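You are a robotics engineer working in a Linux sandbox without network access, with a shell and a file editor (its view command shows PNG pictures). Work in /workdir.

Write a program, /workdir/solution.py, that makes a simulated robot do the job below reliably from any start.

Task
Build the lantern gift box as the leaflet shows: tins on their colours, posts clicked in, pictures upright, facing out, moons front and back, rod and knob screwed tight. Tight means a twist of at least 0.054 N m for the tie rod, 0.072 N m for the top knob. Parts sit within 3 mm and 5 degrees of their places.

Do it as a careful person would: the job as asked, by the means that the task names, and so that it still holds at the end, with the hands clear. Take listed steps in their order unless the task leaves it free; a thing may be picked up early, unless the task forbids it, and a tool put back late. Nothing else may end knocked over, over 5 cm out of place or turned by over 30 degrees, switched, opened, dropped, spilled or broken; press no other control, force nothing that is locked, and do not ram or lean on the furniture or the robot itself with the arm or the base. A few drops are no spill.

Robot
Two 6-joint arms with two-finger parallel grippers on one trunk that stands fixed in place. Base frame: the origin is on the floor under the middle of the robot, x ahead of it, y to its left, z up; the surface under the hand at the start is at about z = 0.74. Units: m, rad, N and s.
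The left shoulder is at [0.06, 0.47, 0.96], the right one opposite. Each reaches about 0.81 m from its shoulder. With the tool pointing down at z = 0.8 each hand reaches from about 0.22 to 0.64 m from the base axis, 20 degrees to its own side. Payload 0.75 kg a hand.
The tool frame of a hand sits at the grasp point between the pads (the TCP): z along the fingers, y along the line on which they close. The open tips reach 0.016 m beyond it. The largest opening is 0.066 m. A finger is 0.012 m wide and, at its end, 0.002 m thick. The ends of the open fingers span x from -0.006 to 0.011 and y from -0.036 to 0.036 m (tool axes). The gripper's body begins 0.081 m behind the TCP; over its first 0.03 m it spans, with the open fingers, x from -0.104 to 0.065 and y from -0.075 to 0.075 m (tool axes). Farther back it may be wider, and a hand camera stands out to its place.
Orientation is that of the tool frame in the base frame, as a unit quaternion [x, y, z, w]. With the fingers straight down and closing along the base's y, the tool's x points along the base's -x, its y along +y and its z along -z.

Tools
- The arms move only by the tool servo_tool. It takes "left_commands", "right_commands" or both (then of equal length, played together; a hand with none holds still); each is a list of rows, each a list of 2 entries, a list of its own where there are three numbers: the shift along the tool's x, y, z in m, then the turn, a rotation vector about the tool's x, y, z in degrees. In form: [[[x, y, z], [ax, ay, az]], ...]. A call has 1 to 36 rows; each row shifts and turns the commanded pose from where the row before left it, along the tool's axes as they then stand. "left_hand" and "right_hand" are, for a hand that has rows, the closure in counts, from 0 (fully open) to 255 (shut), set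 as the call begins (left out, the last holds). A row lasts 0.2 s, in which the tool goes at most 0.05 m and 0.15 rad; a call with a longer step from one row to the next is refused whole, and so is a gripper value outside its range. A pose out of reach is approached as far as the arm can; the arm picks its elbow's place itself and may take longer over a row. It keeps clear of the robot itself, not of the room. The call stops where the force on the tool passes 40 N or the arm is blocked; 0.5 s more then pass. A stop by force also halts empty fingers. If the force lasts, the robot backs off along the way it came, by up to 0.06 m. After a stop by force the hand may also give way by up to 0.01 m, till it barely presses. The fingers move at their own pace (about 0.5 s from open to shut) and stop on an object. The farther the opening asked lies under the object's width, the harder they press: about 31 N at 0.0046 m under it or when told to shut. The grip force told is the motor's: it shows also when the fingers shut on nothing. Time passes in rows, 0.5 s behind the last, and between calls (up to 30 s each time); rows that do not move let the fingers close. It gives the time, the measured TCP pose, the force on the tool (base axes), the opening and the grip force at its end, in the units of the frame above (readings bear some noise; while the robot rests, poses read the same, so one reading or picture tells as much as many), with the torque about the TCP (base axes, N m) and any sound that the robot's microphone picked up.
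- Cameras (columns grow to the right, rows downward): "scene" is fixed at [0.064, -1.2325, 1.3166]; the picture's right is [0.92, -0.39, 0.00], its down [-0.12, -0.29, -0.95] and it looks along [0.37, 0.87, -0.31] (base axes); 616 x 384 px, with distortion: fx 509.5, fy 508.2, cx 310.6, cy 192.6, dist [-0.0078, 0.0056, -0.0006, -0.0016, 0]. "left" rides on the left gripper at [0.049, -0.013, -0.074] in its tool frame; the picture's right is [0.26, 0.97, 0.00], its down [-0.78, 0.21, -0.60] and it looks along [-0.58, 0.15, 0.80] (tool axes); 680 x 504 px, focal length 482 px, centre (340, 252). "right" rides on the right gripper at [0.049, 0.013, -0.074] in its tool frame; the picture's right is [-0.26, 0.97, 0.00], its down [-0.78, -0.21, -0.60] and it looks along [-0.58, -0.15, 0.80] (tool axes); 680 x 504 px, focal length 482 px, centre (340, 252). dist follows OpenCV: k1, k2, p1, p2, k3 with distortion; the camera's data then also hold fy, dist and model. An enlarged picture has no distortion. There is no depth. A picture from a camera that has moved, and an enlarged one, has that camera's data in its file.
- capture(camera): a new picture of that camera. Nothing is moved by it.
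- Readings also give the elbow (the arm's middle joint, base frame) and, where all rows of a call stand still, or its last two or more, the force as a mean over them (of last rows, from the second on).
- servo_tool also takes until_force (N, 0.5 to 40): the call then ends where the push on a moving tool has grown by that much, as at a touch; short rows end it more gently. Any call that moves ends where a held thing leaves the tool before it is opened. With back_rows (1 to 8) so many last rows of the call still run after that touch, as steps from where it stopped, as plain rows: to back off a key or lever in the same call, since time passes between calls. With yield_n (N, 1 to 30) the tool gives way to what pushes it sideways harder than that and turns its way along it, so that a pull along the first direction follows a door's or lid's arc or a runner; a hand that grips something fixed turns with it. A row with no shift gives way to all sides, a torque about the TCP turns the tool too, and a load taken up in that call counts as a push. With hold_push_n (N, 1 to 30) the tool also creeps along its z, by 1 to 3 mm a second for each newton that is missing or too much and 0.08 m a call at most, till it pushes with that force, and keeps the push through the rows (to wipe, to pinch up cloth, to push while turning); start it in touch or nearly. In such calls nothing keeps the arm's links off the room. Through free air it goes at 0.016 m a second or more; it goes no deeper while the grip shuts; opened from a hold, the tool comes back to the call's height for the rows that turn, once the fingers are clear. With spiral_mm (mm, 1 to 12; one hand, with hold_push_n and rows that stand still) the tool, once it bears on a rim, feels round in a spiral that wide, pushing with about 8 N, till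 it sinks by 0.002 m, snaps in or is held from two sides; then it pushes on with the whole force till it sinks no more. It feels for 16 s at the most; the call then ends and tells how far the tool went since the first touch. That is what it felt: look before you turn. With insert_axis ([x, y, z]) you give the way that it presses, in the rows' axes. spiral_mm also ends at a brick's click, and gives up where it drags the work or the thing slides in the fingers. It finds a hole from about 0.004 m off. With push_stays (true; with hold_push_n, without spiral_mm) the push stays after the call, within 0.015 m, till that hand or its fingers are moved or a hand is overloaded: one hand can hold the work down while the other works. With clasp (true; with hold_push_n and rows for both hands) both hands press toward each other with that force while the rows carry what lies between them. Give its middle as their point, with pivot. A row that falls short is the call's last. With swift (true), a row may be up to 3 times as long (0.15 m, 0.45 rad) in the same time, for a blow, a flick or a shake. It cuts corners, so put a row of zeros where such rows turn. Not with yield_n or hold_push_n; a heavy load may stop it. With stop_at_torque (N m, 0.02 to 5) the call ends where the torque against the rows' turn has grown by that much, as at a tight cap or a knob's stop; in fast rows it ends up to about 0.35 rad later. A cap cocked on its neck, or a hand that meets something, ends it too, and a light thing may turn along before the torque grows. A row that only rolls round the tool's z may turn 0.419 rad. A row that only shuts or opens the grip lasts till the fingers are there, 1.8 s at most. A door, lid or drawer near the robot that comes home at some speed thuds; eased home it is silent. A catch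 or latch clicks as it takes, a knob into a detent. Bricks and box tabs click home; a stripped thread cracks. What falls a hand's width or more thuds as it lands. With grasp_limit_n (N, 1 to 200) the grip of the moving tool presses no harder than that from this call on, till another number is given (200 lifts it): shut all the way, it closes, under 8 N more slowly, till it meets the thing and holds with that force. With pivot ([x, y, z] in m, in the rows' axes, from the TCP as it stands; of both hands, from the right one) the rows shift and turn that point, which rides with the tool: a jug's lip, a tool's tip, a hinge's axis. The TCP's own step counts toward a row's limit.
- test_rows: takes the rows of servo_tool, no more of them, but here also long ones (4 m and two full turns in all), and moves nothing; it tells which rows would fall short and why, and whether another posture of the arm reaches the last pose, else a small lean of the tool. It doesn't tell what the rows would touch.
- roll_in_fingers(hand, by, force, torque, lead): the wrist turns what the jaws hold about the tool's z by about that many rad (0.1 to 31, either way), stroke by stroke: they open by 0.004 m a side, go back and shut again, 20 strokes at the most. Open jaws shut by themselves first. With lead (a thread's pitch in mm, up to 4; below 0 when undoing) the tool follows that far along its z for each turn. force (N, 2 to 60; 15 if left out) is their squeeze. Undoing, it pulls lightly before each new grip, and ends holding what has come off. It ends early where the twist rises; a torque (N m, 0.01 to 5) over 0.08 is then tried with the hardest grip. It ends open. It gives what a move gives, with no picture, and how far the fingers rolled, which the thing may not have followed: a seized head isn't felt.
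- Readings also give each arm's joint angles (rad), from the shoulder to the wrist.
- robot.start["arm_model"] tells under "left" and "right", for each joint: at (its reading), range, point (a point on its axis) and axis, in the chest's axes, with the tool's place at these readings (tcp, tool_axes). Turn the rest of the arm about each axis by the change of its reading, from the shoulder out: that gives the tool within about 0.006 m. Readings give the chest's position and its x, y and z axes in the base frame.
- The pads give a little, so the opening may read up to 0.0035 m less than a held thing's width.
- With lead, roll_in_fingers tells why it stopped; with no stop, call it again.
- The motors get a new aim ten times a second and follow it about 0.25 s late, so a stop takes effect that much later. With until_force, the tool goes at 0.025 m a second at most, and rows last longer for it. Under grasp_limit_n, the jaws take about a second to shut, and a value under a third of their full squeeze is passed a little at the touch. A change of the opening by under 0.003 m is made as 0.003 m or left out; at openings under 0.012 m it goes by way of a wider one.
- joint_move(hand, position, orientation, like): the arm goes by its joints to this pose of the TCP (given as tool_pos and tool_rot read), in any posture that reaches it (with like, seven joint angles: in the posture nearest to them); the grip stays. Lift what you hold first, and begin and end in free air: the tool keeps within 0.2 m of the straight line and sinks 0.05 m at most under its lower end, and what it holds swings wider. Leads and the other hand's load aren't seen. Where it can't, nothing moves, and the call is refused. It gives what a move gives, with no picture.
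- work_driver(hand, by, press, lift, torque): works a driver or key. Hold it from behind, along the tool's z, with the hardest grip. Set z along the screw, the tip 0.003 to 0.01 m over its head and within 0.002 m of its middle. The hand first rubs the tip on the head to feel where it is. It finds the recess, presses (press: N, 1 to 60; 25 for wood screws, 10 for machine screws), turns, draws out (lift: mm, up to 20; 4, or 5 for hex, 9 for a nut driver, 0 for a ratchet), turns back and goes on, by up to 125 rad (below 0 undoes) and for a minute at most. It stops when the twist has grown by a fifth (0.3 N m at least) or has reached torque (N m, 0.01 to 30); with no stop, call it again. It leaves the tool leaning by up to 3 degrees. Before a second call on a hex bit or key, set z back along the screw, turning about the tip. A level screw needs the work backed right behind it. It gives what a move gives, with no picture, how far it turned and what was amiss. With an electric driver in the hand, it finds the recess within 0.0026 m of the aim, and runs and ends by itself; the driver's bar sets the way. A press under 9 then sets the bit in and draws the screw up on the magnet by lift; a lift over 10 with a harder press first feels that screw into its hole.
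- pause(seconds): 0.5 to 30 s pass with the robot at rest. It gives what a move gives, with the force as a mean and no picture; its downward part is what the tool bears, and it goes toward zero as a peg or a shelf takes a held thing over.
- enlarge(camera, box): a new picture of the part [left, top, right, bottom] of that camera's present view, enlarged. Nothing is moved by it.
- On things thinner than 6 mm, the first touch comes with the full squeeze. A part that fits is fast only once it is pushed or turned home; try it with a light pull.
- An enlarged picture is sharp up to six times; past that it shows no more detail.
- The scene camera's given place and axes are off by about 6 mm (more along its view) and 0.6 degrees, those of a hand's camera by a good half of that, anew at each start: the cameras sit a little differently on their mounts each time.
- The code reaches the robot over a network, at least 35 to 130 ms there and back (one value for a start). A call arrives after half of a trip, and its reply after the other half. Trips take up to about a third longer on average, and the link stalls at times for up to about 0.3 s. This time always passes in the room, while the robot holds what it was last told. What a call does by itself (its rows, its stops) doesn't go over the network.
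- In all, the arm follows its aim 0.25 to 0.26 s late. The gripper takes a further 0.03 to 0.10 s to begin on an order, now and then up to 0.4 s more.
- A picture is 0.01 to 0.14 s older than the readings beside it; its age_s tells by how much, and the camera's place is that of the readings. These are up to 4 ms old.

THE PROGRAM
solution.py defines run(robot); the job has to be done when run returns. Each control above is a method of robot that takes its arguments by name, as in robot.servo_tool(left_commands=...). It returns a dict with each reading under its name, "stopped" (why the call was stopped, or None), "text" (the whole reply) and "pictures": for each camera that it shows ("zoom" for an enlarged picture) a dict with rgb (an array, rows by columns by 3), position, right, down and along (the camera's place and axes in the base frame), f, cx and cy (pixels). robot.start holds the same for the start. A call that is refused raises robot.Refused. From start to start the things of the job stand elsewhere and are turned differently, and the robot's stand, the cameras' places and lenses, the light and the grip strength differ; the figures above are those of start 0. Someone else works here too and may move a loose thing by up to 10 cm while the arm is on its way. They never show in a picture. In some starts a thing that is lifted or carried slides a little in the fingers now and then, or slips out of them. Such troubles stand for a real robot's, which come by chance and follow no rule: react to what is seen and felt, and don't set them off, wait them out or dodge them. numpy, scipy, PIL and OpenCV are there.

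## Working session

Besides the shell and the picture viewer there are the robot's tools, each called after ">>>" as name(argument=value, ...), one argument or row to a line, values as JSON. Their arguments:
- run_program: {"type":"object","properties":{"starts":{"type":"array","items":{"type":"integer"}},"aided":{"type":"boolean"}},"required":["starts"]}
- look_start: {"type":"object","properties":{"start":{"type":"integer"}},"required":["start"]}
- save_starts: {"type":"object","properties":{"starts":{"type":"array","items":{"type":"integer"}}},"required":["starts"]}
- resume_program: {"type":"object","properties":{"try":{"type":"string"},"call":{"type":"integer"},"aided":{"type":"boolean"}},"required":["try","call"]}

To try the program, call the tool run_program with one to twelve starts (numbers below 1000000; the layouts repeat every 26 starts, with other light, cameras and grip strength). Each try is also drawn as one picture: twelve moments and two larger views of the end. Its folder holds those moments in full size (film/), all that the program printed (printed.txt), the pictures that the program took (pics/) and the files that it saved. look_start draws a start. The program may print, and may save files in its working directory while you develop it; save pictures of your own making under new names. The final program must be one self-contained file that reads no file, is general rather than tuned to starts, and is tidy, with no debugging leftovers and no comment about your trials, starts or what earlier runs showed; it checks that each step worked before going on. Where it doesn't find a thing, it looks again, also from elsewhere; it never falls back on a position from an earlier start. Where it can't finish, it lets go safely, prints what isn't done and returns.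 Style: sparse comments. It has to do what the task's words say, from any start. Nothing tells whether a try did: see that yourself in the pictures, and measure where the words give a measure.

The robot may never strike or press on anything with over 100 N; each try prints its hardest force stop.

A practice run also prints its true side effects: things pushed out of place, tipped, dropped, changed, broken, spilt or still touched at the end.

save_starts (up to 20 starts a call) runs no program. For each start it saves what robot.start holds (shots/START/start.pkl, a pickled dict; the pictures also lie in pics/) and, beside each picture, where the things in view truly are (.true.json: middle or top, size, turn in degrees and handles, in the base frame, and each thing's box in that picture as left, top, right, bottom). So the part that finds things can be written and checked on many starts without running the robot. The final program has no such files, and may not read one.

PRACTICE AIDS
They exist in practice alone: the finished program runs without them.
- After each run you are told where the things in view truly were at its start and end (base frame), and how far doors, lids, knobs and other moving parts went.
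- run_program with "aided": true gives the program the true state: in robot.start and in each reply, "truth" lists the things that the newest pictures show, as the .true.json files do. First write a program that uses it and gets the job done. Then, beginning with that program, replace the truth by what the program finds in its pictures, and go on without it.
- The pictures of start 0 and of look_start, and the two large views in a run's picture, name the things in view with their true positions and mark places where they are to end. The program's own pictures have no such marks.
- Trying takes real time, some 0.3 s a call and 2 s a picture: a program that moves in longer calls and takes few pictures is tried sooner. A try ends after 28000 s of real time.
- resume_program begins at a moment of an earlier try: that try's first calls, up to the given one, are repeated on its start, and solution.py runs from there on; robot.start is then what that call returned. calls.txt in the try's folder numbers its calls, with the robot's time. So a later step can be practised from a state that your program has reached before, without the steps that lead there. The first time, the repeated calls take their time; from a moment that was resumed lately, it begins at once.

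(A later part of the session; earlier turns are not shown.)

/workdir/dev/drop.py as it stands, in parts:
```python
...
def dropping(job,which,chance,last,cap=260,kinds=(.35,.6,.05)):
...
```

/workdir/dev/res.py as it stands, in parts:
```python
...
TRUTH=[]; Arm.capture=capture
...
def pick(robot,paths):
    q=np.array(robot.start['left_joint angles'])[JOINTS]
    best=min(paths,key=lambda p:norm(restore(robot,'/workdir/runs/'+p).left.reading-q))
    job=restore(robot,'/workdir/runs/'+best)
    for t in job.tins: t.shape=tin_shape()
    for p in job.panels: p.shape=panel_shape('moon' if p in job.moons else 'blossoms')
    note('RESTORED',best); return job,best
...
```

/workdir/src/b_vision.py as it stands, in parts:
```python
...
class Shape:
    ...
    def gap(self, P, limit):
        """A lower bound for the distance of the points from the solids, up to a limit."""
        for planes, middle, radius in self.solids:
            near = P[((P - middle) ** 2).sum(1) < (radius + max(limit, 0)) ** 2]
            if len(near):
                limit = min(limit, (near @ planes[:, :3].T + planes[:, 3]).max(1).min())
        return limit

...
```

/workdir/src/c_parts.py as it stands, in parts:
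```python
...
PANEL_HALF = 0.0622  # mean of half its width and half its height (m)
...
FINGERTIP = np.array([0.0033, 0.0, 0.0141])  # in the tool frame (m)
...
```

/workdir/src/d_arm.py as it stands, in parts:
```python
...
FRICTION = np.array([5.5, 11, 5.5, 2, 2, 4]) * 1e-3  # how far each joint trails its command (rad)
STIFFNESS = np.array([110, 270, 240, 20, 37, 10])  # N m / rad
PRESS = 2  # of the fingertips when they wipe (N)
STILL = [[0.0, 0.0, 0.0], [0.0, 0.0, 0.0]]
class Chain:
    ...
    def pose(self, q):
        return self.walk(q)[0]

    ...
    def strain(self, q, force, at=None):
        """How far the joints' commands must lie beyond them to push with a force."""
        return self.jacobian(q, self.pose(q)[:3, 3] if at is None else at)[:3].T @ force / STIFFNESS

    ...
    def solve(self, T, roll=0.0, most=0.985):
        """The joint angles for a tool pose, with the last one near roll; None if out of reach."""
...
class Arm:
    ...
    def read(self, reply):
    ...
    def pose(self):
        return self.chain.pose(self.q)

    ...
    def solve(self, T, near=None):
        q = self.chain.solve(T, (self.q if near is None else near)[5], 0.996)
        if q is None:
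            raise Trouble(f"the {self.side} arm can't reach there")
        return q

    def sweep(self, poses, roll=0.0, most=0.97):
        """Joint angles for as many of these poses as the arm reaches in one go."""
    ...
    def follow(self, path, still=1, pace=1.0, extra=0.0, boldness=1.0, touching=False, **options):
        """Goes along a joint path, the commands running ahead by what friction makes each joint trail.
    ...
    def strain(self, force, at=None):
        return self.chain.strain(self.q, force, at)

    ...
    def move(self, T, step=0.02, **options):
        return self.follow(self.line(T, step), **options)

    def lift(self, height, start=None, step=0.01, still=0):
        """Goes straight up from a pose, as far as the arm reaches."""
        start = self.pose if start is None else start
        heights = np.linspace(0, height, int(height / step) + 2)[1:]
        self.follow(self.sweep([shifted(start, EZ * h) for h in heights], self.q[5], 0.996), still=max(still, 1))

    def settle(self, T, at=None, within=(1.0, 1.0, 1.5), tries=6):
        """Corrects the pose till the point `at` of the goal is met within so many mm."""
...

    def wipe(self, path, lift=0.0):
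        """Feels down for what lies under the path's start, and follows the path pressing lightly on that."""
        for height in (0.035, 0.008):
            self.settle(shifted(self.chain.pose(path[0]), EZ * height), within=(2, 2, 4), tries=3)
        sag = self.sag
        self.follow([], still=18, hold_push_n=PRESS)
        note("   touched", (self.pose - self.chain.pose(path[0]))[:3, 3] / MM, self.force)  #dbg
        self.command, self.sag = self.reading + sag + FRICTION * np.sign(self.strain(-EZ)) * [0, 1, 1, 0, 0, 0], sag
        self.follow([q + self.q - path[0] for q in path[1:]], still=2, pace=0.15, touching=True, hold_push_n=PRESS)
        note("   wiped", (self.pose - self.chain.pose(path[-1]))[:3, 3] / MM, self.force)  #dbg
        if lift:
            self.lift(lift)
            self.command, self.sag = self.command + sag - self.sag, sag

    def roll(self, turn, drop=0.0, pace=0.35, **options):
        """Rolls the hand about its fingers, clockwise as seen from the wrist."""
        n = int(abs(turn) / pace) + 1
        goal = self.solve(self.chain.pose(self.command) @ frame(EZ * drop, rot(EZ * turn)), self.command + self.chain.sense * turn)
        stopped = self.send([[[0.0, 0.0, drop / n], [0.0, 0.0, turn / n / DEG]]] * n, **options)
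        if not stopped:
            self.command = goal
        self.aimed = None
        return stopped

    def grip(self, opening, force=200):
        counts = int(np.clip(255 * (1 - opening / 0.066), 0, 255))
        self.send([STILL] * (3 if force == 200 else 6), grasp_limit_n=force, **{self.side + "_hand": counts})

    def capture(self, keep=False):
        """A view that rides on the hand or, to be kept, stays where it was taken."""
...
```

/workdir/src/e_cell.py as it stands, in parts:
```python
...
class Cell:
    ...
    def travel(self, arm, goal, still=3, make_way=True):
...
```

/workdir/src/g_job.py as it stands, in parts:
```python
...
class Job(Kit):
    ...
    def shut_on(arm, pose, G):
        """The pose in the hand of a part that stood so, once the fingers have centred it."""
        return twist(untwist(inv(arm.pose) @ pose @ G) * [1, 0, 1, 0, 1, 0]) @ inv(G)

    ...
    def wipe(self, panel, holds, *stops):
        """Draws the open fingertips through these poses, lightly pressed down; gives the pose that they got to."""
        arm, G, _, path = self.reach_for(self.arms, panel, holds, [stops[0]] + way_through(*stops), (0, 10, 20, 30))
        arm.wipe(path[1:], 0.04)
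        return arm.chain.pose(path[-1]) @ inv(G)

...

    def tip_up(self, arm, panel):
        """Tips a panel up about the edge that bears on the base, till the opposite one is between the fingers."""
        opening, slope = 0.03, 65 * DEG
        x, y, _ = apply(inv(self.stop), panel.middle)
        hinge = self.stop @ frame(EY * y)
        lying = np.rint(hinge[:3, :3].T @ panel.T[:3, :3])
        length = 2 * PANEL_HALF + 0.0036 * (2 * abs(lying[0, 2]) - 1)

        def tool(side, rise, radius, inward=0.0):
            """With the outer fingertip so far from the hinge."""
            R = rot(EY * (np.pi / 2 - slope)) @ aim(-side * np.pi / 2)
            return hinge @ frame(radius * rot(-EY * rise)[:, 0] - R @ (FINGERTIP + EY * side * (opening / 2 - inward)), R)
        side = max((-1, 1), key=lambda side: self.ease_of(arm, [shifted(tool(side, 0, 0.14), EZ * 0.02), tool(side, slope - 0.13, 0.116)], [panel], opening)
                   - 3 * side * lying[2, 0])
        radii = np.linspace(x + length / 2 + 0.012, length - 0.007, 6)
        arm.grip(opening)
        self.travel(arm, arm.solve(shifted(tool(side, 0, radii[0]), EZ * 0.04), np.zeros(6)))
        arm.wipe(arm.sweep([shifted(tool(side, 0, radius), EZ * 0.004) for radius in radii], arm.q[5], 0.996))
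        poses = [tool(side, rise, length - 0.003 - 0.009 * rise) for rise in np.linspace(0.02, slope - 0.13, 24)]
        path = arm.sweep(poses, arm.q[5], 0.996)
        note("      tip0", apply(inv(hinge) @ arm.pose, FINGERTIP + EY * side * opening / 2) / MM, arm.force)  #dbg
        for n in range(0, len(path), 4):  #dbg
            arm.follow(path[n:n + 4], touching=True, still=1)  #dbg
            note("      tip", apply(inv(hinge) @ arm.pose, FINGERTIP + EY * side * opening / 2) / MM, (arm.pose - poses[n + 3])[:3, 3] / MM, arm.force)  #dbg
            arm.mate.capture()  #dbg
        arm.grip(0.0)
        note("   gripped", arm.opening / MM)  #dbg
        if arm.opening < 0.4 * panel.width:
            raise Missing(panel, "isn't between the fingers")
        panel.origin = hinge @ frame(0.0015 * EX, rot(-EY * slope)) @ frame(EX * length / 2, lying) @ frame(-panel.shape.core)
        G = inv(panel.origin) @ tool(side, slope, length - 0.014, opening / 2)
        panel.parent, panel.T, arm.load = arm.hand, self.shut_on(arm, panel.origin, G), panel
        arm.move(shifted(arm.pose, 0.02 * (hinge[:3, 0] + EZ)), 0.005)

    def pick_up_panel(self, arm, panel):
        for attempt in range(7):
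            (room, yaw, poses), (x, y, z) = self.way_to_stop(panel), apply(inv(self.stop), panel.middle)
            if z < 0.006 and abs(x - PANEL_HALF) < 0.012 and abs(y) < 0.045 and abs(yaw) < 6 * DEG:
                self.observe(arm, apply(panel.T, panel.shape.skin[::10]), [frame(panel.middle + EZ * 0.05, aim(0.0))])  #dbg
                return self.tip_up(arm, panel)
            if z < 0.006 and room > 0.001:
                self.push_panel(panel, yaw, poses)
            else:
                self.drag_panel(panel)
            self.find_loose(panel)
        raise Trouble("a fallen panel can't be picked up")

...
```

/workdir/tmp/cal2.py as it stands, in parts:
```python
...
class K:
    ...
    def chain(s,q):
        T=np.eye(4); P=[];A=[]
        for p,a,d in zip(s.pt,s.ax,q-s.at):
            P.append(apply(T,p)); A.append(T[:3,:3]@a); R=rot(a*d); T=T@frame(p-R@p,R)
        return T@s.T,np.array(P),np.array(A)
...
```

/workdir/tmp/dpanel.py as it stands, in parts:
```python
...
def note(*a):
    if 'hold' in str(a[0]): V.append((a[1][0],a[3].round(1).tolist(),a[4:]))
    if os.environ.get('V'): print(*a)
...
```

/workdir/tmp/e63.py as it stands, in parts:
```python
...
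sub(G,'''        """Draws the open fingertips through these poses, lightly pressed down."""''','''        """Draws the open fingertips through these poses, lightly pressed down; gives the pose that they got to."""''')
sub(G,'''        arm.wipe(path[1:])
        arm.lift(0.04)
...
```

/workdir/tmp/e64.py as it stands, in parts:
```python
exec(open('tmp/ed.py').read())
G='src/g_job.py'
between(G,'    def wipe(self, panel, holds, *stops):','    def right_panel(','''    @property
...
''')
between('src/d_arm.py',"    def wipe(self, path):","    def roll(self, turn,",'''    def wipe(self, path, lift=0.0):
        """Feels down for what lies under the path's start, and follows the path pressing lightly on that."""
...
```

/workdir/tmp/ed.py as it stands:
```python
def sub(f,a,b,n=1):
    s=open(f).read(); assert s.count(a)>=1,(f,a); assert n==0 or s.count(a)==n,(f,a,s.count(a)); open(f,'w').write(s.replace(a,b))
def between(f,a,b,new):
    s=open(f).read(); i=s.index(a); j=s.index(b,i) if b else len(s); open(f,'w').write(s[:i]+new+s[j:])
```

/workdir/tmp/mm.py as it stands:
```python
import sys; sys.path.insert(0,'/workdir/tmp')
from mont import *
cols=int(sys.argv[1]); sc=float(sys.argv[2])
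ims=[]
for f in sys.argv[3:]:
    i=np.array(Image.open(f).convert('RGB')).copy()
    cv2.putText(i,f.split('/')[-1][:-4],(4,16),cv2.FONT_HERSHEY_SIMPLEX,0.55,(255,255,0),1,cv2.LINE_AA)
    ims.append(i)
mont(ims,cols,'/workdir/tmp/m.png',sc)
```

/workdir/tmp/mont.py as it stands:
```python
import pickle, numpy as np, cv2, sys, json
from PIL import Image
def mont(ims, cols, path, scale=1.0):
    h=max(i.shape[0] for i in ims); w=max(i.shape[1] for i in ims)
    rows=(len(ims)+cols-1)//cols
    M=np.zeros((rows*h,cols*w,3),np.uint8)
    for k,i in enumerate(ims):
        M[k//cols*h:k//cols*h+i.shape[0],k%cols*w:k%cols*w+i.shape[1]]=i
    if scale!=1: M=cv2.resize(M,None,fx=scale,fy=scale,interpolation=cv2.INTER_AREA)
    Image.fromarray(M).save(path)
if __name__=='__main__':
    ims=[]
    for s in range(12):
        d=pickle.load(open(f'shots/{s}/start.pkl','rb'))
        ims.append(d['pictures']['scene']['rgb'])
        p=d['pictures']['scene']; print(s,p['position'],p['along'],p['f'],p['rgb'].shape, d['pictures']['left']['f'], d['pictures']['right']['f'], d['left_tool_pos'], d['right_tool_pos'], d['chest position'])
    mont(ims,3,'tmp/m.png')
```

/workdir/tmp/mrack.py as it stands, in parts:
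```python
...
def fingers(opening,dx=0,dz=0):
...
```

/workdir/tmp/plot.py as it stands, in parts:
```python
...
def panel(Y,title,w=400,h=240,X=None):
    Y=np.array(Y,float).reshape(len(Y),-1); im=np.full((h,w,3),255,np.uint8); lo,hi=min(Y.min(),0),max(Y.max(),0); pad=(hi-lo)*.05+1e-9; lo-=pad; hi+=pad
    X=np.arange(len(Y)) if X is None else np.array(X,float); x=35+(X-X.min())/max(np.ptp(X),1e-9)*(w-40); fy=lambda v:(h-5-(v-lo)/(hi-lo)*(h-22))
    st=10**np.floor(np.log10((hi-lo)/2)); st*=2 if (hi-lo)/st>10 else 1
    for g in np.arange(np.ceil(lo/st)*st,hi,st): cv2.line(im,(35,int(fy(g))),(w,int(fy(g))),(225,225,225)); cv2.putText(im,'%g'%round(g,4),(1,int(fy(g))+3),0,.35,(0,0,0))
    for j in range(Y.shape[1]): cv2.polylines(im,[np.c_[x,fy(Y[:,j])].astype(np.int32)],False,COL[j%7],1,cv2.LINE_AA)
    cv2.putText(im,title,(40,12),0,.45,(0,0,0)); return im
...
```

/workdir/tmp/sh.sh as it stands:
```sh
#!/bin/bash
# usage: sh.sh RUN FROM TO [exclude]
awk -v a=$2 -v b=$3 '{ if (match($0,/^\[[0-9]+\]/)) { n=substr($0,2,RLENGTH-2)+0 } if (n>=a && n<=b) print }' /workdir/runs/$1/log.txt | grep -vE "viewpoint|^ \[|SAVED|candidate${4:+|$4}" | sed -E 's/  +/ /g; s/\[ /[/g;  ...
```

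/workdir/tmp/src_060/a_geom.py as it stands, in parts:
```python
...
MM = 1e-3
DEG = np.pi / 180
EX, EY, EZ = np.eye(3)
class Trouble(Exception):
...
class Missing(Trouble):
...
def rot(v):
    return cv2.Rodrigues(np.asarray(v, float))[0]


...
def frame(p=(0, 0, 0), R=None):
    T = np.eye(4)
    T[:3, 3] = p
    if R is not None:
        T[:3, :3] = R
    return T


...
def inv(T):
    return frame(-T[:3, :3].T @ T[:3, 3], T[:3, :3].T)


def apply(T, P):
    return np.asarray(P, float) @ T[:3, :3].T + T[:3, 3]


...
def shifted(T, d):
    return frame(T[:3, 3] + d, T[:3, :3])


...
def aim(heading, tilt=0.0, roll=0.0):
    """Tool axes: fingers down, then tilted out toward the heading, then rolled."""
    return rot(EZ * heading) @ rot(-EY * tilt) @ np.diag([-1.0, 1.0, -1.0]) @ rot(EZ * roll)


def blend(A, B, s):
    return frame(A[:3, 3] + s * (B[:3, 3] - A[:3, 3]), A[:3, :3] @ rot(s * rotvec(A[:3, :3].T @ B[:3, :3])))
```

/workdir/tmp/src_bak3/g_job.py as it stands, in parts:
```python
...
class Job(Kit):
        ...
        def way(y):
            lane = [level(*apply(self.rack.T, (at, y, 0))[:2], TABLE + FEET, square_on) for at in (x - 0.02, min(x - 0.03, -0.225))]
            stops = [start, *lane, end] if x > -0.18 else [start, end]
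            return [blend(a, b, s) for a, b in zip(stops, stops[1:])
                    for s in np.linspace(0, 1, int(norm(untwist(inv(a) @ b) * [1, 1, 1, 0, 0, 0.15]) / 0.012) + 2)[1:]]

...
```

```bash
cd /workdir && ls runs/063_start121/pics/*right.png | tr '\n' ' '; cd runs/063_start121/pics; python ../../../tmp/mm.py 3 0.7 $(ls *right.png | sed -n 2,7p); ls -la /workdir/tmp/m.png; cd /workdir;  W=200 bash tmp/sh.sh 063_start121 720 820 "study|blobs|sight|settle" | head -40
```

```text
runs/063_start121/pics/633_right.png runs/063_start121/pics/761_right.png runs/063_start121/pics/763_right.png runs/063_start121/pics/765_right.png runs/063_start121/pics/767_right.png runs/063_start121/pics/769_right.png runs/063_start121/pics/771_right.png runs/063_start121/pics/799_right.png runs/063_start121/pics/801_right.png runs/063_start121/pics/803_right.png runs/063_start121/pics/805_right.png runs/063_start121/pics/807_right.png runs/063_start121/pics/809_right.png runs/063_start121/pics/835_right.png runs/063_start121/pics/837_right.png runs/063_start121/pics/839_right.png runs/063_start121/pics/841_right.png -rw-r--r-- 1 agent agent 1345137 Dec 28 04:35 /workdir/tmp/m.png
[721] seated panel (22, 0.08) [0.23 0.01 0.31 -0.3 0.02 0.18] [-1.58 0.66 -1.06 -0.09 -0.03 -0.67]
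[727] TRUTH (True, None) blossom panel [0.28, 0.14, 0.74] -2.0 err [1.23 0.97 -0.06] axis [0.03 1. -0. ] None
[735] touched [-4.36 0.51 -0.91] [-0.99 1.75 3.99]
[736] wiped [-3.21 -0.03 3.16] [-2.52 3.23 1.89]
[736] tip0 [121.09 3.32 7.22] [-2.52 3.23 1.89]
[737] tip [120.06 -1.66 23.86] [1.47 -2.24 5.62] [-0.6 1.4 -4.9]
[739] tip [112.79 -1.24 44.09] [0.94 -2.99 5.82] [-0.6 1.1 -4.6]
[741] tip [103.25 0.36 61.22] [-0.61 -2.89 4.48] [-0.5 1.2 -4. ]
[743] tip [90.73 1.79 77.82] [-1.96 -2.96 4.73] [0.3 1.5 -5.3]
[745] tip [76.91 1.49 91.09] [-1.67 -1.93 4.21] [-1. 0.9 -5.4]
[747] tip [61.07 2.87 99.74] [-3.06 -1.02 1.94] [-3.5 3.9 0.8]
[749] gripped 0.0
[749] RETRY the panel isn't between the fingers ['place_panel:2522', 'pick_up_panel:2484', 'tip_up:2473']
[756] seated panel (55, 0.14) [0.04 -0.16 0.02 -0.22 -0.04 0.31] [-1.17 1.12 -0.77 0.01 0.03 -0.52]
[758] seated panel (68, 0.24) [0.48 -0.27 0.09 0.03 -0.01 -0.52] [-1.4 1.09 -0.89 -0.03 -0.03 -0.58]
[764] TRUTH (True, None) blossom panel [0.28, 0.14, 0.74] -2.0 err [0.82 1.11 0.33] axis [0.03 1. 0. ] None
[770] touched [-3.14 -0.19 -1.08] [-0.9 1.91 4.25]
[771] wiped [1.31 4. -0.85] [-3.16 8.61 5.12]
[771] tip0 [125.36 -1.07 3.28] [-3.16 8.61 5.12]
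[772] tip [124.35 -1.92 20.55] [1.79 1.97 2.27] [-0.3 5.6 -4.8]
[774] tip [113.73 -1.24 43.24] [0.97 -2.1 4.96] [-0.4 1. -5.9]
[776] tip [102.92 0.18 61.94] [-0.4 -3.27 5.18] [-0.7 0.4 -3.6]
[778] tip [91.7 0.25 76.62] [-0.41 -2.07 3.51] [-0.3 0.2 -4. ]
[779] OUTCOME panel 4 way capped 202
[787] END real 200 [136. 0.] cpu 45
```

View /workdir/tmp/m.png

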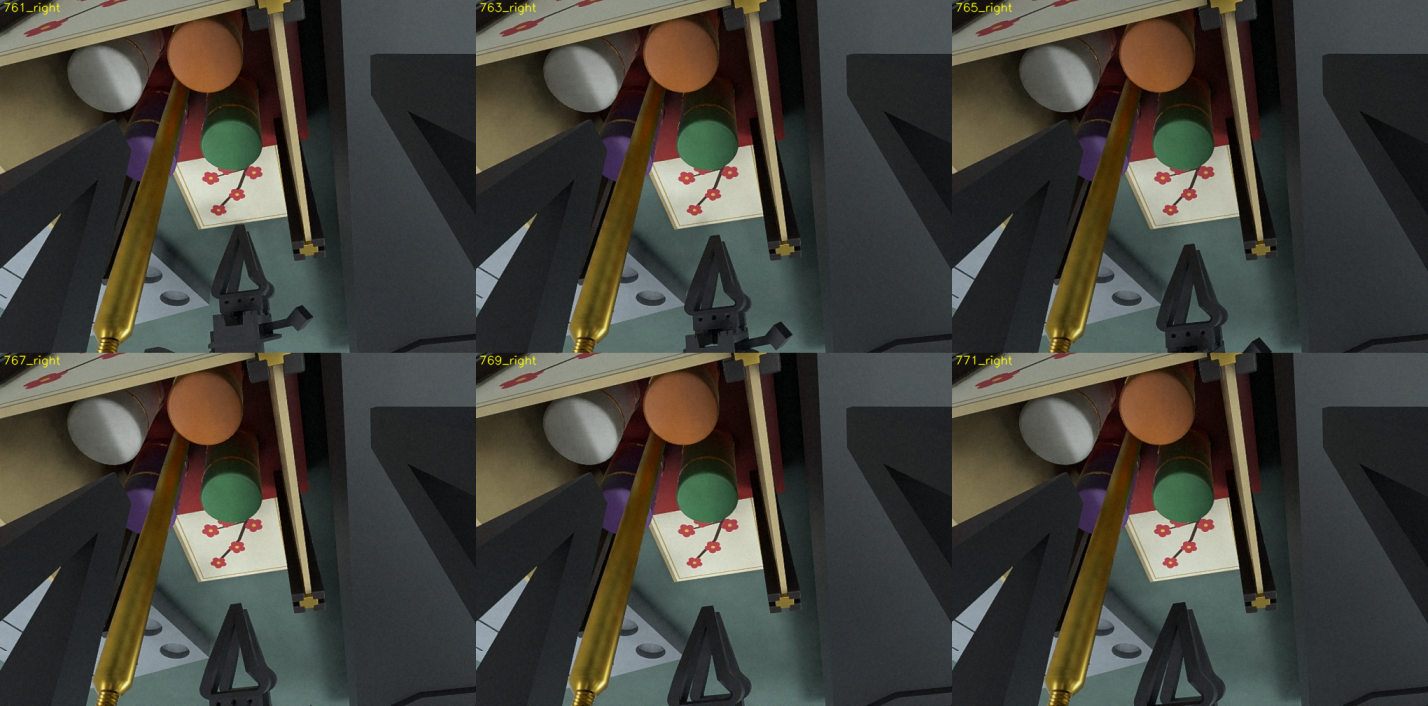

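```bash
cd /workdir && cat > tmp/e65.py <<'EOF'
exec(open('tmp/ed.py').read())
G='src/g_job.py'
between(G,'    def tip_up(self, arm, panel):','    def pick_up_panel(','''    def tip_up(self, arm, panel):
        """Tips a panel up about the edge that bears on the base, till the opposite one is between the fingers.

        A corner of the outer fingertip lifts that edge by friction, while the hand rocks to get the other corner under it.
        """
        opening, slope = 0.03, 65
        x, y, _ = apply(inv(self.stop), panel.middle)
        hinge = self.stop @ frame(EY * y)
        lying = np.rint(hinge[:3, :3].T @ panel.T[:3, :3])
        length = 2 * PANEL_HALF + 0.0036 * (2 * abs(lying[0, 2]) - 1)

        def tool(side, radius, rise, yaw=0.0, roll=0.0):
            R = rot(EZ * yaw * DEG) @ rot(EX * roll * DEG) @ rot(EY * (90 - slope) * DEG) @ aim(-side * np.pi / 2)
            return hinge @ frame((length + radius) * rot(-EY * rise * DEG)[:, 0] - R @ (FINGERTIP + EY * side * opening / 2), R)
        ways = []
        for side, rock in itertools.product((1, -1), (1, -1)):
            stops = [shifted(tool(side, radius, rise, rock * yaw, rock * roll), EZ * 0.003) for radius, rise, yaw, roll in (
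                (x + 0.012 - length / 2, 0, 8, 0), (-0.011, 0, 8, 0), (-0.011, 5, 8, 10), (-0.011, 11, 8, 30), (-0.011, 17, -16, 30),
                (-0.012, 35, -8, 15), (-0.014, slope - 10, 0, 0))]
            poses = [stops[0]] + [blend(a, b, s / n) for a, b, n in zip(stops, stops[1:], (5, 2, 3, 3, 5, 5)) for s in range(1, n + 1)]
            path = arm.sweep(poses, 0.0, 0.98)
            if len(path) == len(poses):
                room = min(self.gap(arm, q + arm.chain.strain(q, 10 * EZ), [panel], opening, 0.02, False) + 0.02 * (n < 11) for n, q in enumerate(path))
                note("      way", side, rock, room / MM, np.array(path).min(0), np.array(path).max(0))  #dbg
                ways.append((room - 0.002 * side * lying[2, 0] - 0.003 * np.abs(np.diff(path, axis=0)).sum(), side, path))
        if not ways:
            raise Trouble("the panel is out of reach")
        _, side, path = max(ways, key=lambda way: way[0])
        arm.grip(opening)
        self.travel(arm, arm.solve(shifted(arm.chain.pose(path[0]), EZ * 0.04), path[0]))
        arm.touch(path[0])
        path = [q + arm.q - path[0] for q in path]
        arm.follow([q + arm.strain(-3 * EZ) for q in path[1:6]], touching=True)
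        note("      tip0", apply(inv(hinge) @ arm.pose, FINGERTIP + EY * side * opening / 2) / MM, arm.force)  #dbg
        for a, b in SEGMENTS:  #dbg
            arm.follow(path[a:b], touching=True, still=0)  #dbg
            note("      tip", apply(inv(hinge) @ arm.pose, FINGERTIP + EY * side * opening / 2) / MM, (arm.pose - arm.chain.pose(path[b - 1]))[:3, 3] / MM, arm.force)  #dbg
            arm.mate.capture()  #dbg
            note("      true", [t["centre"] for t in TRUTH if "panel" in t["name"] and t["centre"][1] > 0.08])  #dbg
        arm.grip(0.0)
        note("   gripped", arm.opening / MM)  #dbg
        if arm.opening < 0.4 * panel.width:
            raise Missing(panel, "isn't between the fingers")
        panel.origin = hinge @ frame(0.0015 * EX, rot(-EY * slope * DEG)) @ frame(EX * length / 2, lying) @ frame(-panel.shape.core)
        G = inv(panel.origin) @ tool(side, -0.014, slope) @ frame(EY * side * opening / 2)
        panel.parent, panel.T, arm.load = arm.hand, self.shut_on(arm, panel.origin, G), panel
        arm.move(shifted(arm.pose, 0.02 * (hinge[:3, 0] + EZ)), 0.005)

''')
between('src/d_arm.py',"    def wipe(self, path, lift=0.0):","    def roll(self, turn,",'''    def touch(self, q):
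        """Feels down for what lies under the fingertips at these joint angles."""
        for height in (0.035, 0.008):
            self.settle(shifted(self.chain.pose(q), EZ * height), within=(2, 2, 4), tries=3)
        sag = self.sag
        self.follow([], still=12, hold_push_n=PRESS)
        note("   touched", (self.pose - self.chain.pose(q))[:3, 3] / MM, self.force)  #dbg
        self.command, self.sag = self.reading + sag + FRICTION * np.sign(self.strain(-EZ)) * [0, 1, 1, 0, 0, 0], sag

    def wipe(self, path):
        """Follows a path pressing lightly on what lies under it, and lifts off."""
        self.touch(path[0])
        sag = self.sag
        self.follow([q + self.q - path[0] for q in path[1:]], still=2, pace=0.15, touching=True, hold_push_n=PRESS)
        note("   wiped", (self.pose - self.chain.pose(path[-1]))[:3, 3] / MM, self.force)  #dbg
        self.lift(0.04)
        self.command, self.sag = self.command + sag - self.sag, sag

''')
sub(G,"arm.wipe(path[1:], 0.04)","arm.wipe(path[1:])")
sub('src/d_arm.py',"PRESS = 2 ","PRESS = 4 ")
EOF
python tmp/e65.py; cat > dev/e18.py <<'EOF'
SEGMENTS=[(6,14),(14,19),(19,24)]
@guarded
def run(robot):
    job,p=pick(robot,['063_start121/found727.pkl'])
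    dropping(job,[],0,17,100)
EOF
ls runs/063_start121/*.pkl; grep -n "SAVED" runs/063_start121/log.txt; sed -n '725,730p' runs/063_start121/calls.txt | cut -c1-120
echo 'SEGMENTS=[(6,24)];TRUTH=[]' > tmp/seg.py; python build.py dev/aided.py dev/full.py tmp/seg.py && V=1 timeout 550 python tmp/dpanel.py 3 4 | grep -E "^ +way|^0" | cut -c1-200
```

```text
runs/063_start121/fail16.pkl
runs/063_start121/found617.pkl
runs/063_start121/found727.pkl
runs/063_start121/found764.pkl
runs/063_start121/trace.pkl
36:[617] SAVED found617 real 39
165:[727] SAVED found727 real 153
199:[764] SAVED found764 real 182
212:[779] SAVED fail16 real 195
725 1364.8 s capture
726 1368.4 s servo_tool
727 1368.5 s capture
728 1377.7 s servo_tool
729 1379.1 s servo_tool
730 1384.3 s servo_tool
      way 1 1 20.0 [ 0.53  0.16  1.9   0.58  0.27 -0.57] [0.85 0.56 2.44 1.46 1.14 0.38]
0.26 0.29 0.74 -139 ok [[1.0, 0.0, 0.0], [-0.0, 0.6, -0.8]] 6 [('l', [0.0, 0.0, -1.0], (7, 7)), ([0.31, 0.25, 0.74], -139), ('l', [0.0, 0.0, -1.0], (22, 22)), ([0.27, 0.15, 0.74], -90)]
0.46 0.03 0.74 -179 a fallen panel is hemmed in 0 []
      way 1 1 20.0 [ 0.51  0.19  1.83  0.58  0.3  -0.48] [0.81 0.59 2.39 1.33 1.17 0.35]
0.42 0.13 0.767 98 ok [[-1.0, 0.0, 0.0], [0.0, 0.4, -0.9]] 4 [('l', [0.0, 0.0, -1.0], (14, 14)), ([0.29, 0.19, 0.74], 98), ('l', [0.0, 0.0, -1.0], (11, 11)), ([0.29, 0.15, 0.74], 90)]
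      way 1 1 20.0 [ 0.55  0.18  1.89  0.6   0.27 -0.56] [0.86 0.57 2.43 1.46 1.13 0.37]
0.21 0.27 0.74 -45 ok [[1.0, 0.0, 0.0], [-0.0, 0.6, -0.8]] 6 [('l', [-0.2, 0.0, -1.0], (10, 10)), ([0.32, 0.27, 0.74], -45), ('l', [0.0, 0.0, -1.0], (22, 22)), ([0.27, 0.15, 0.74], 0)]
```

```bash
cd /workdir && wc -l src/*.py && cat dev/e18.py dev/e17.py dev/res.py dev/drop.py
```

```text
   131 src/a_geom.py
   501 src/b_vision.py
   154 src/c_parts.py
   373 src/d_arm.py
   318 src/e_cell.py
   356 src/f_find.py
   796 src/g_job.py
    78 src/h_run.py
  2707 total
SEGMENTS=[(6,14),(14,19),(19,24)]
@guarded
def run(robot):
    job,p=pick(robot,['063_start121/found727.pkl'])
    dropping(job,[],0,17,100)
@guarded
def run(robot):
    job,p=pick(robot,['056_start121/step16.pkl'])
    DROP.update(kind='way',share=.9)
    dropping(job,[],0,17,200)
_capture=Arm.capture
def capture(s,keep=False):
    CALLS[0] += 1
    r=s.robot.capture(camera=s.side); picture=r["pictures"][s.side]
    TRUTH[:]=r.get('truth',[])
    hand, camera = s.ghost(s.q)[:2]
    return View(picture, camera, [hand]) if keep else View(picture, s.camera)
TRUTH=[]; Arm.capture=capture
_study=Kit.study
def study(s,views,part,last):
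    r=_study(s,views,part,last); c=apply(part.pose,part.shape.ball[0])
    t=[t for t in TRUTH if part.name in t['name']]
    if t:
        t=min(t,key=lambda t:norm(np.array(t['centre'])-c)); note('   TRUTH',r,t['name'],t['centre'],t['yaw'],'err',(c-t['centre'])/MM,'axis',part.pose[:3,2],part.parent and part.parent.name)
    return r
Kit.study=study
def pick(robot,paths):
    q=np.array(robot.start['left_joint angles'])[JOINTS]
    best=min(paths,key=lambda p:norm(restore(robot,'/workdir/runs/'+p).left.reading-q))
    job=restore(robot,'/workdir/runs/'+best)
    for t in job.tins: t.shape=tin_shape()
    for p in job.panels: p.shape=panel_shape('moon' if p in job.moons else 'blossoms')
    note('RESTORED',best); return job,best
def upto(job,n):
    steps=job.steps; job.steps=lambda:steps()[:n]
    global save
    _save=save
    def save(j,name):
        s=j.__dict__.pop('steps'); _save(j,name); j.steps=s
DROP={}; RNG=np.random.default_rng()
_follow=Arm.follow
def follow(s,path,*a,**k):
    if s.load is not None and DROP:
        fr=[f.function for f in __import__('inspect').stack(0)[1:5]]
        kind,share=DROP['kind'],DROP.get('share')
        if (kind=='lift' and fr[0]=='lift') or (kind in('way','end') and fr[0]=='travel'):
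            DROP.clear(); n=len(path) if kind=='end' else max(1,int(len(path)*(share or RNG.uniform(.4 if kind=='lift' else .1,1))))
            _follow(s,path[:n],still=1)
            part,s.load=s.load,None; part.attach(None); note('DROP',part.name,kind,part.place)
            s.grip(part.width+.012); s.grip(0.0); s.aimed=None; s.rebase()
            raise Missing(part,'was dropped on purpose')
    return _follow(s,path,*a,**k)
Arm.follow=follow
def dropping(job,which,chance,last,cap=260,kinds=(.35,.6,.05)):
    steps=job.steps()
    while job.done<last:
        K=job.done; note('STEP',K,steps[K][0]); c=CALLS[0]; CAP[0]=c+cap+100*(K in(12,19))
        if K in which and RNG.random()<chance: DROP.update(kind=RNG.choice(['lift','way','end'],p=kinds))
        armed=dict(DROP)
        try: trouble=job.persist(steps[K][1])
        except Enough: trouble='capped'
        DROP.clear(); CAP[0]=1e9
        if armed or trouble: note('OUTCOME',steps[K][0],armed.get('kind'),trouble or 'ok',CALLS[0]-c)
        if trouble:
            print(steps[K][0],trouble)
            save(job,f'fail{K}')
            break
        job.done+=1; save(job,f'step{job.done}')
    for arm in job.arms: job.let_go(arm)
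class Enough(BaseException): pass
CAP=[1e9]; _call=Arm.call
def call(s,*a,**k):
    if CALLS[0]>CAP[0]: CAP[0]=1e9; raise Enough()
    return _call(s,*a,**k)
Arm.call=call
_find_part=Kit.find_part
def find_part(s,part):
    _find_part(s,part); save(s,f'found{CALLS[0]}')
Kit.find_part=find_part
```

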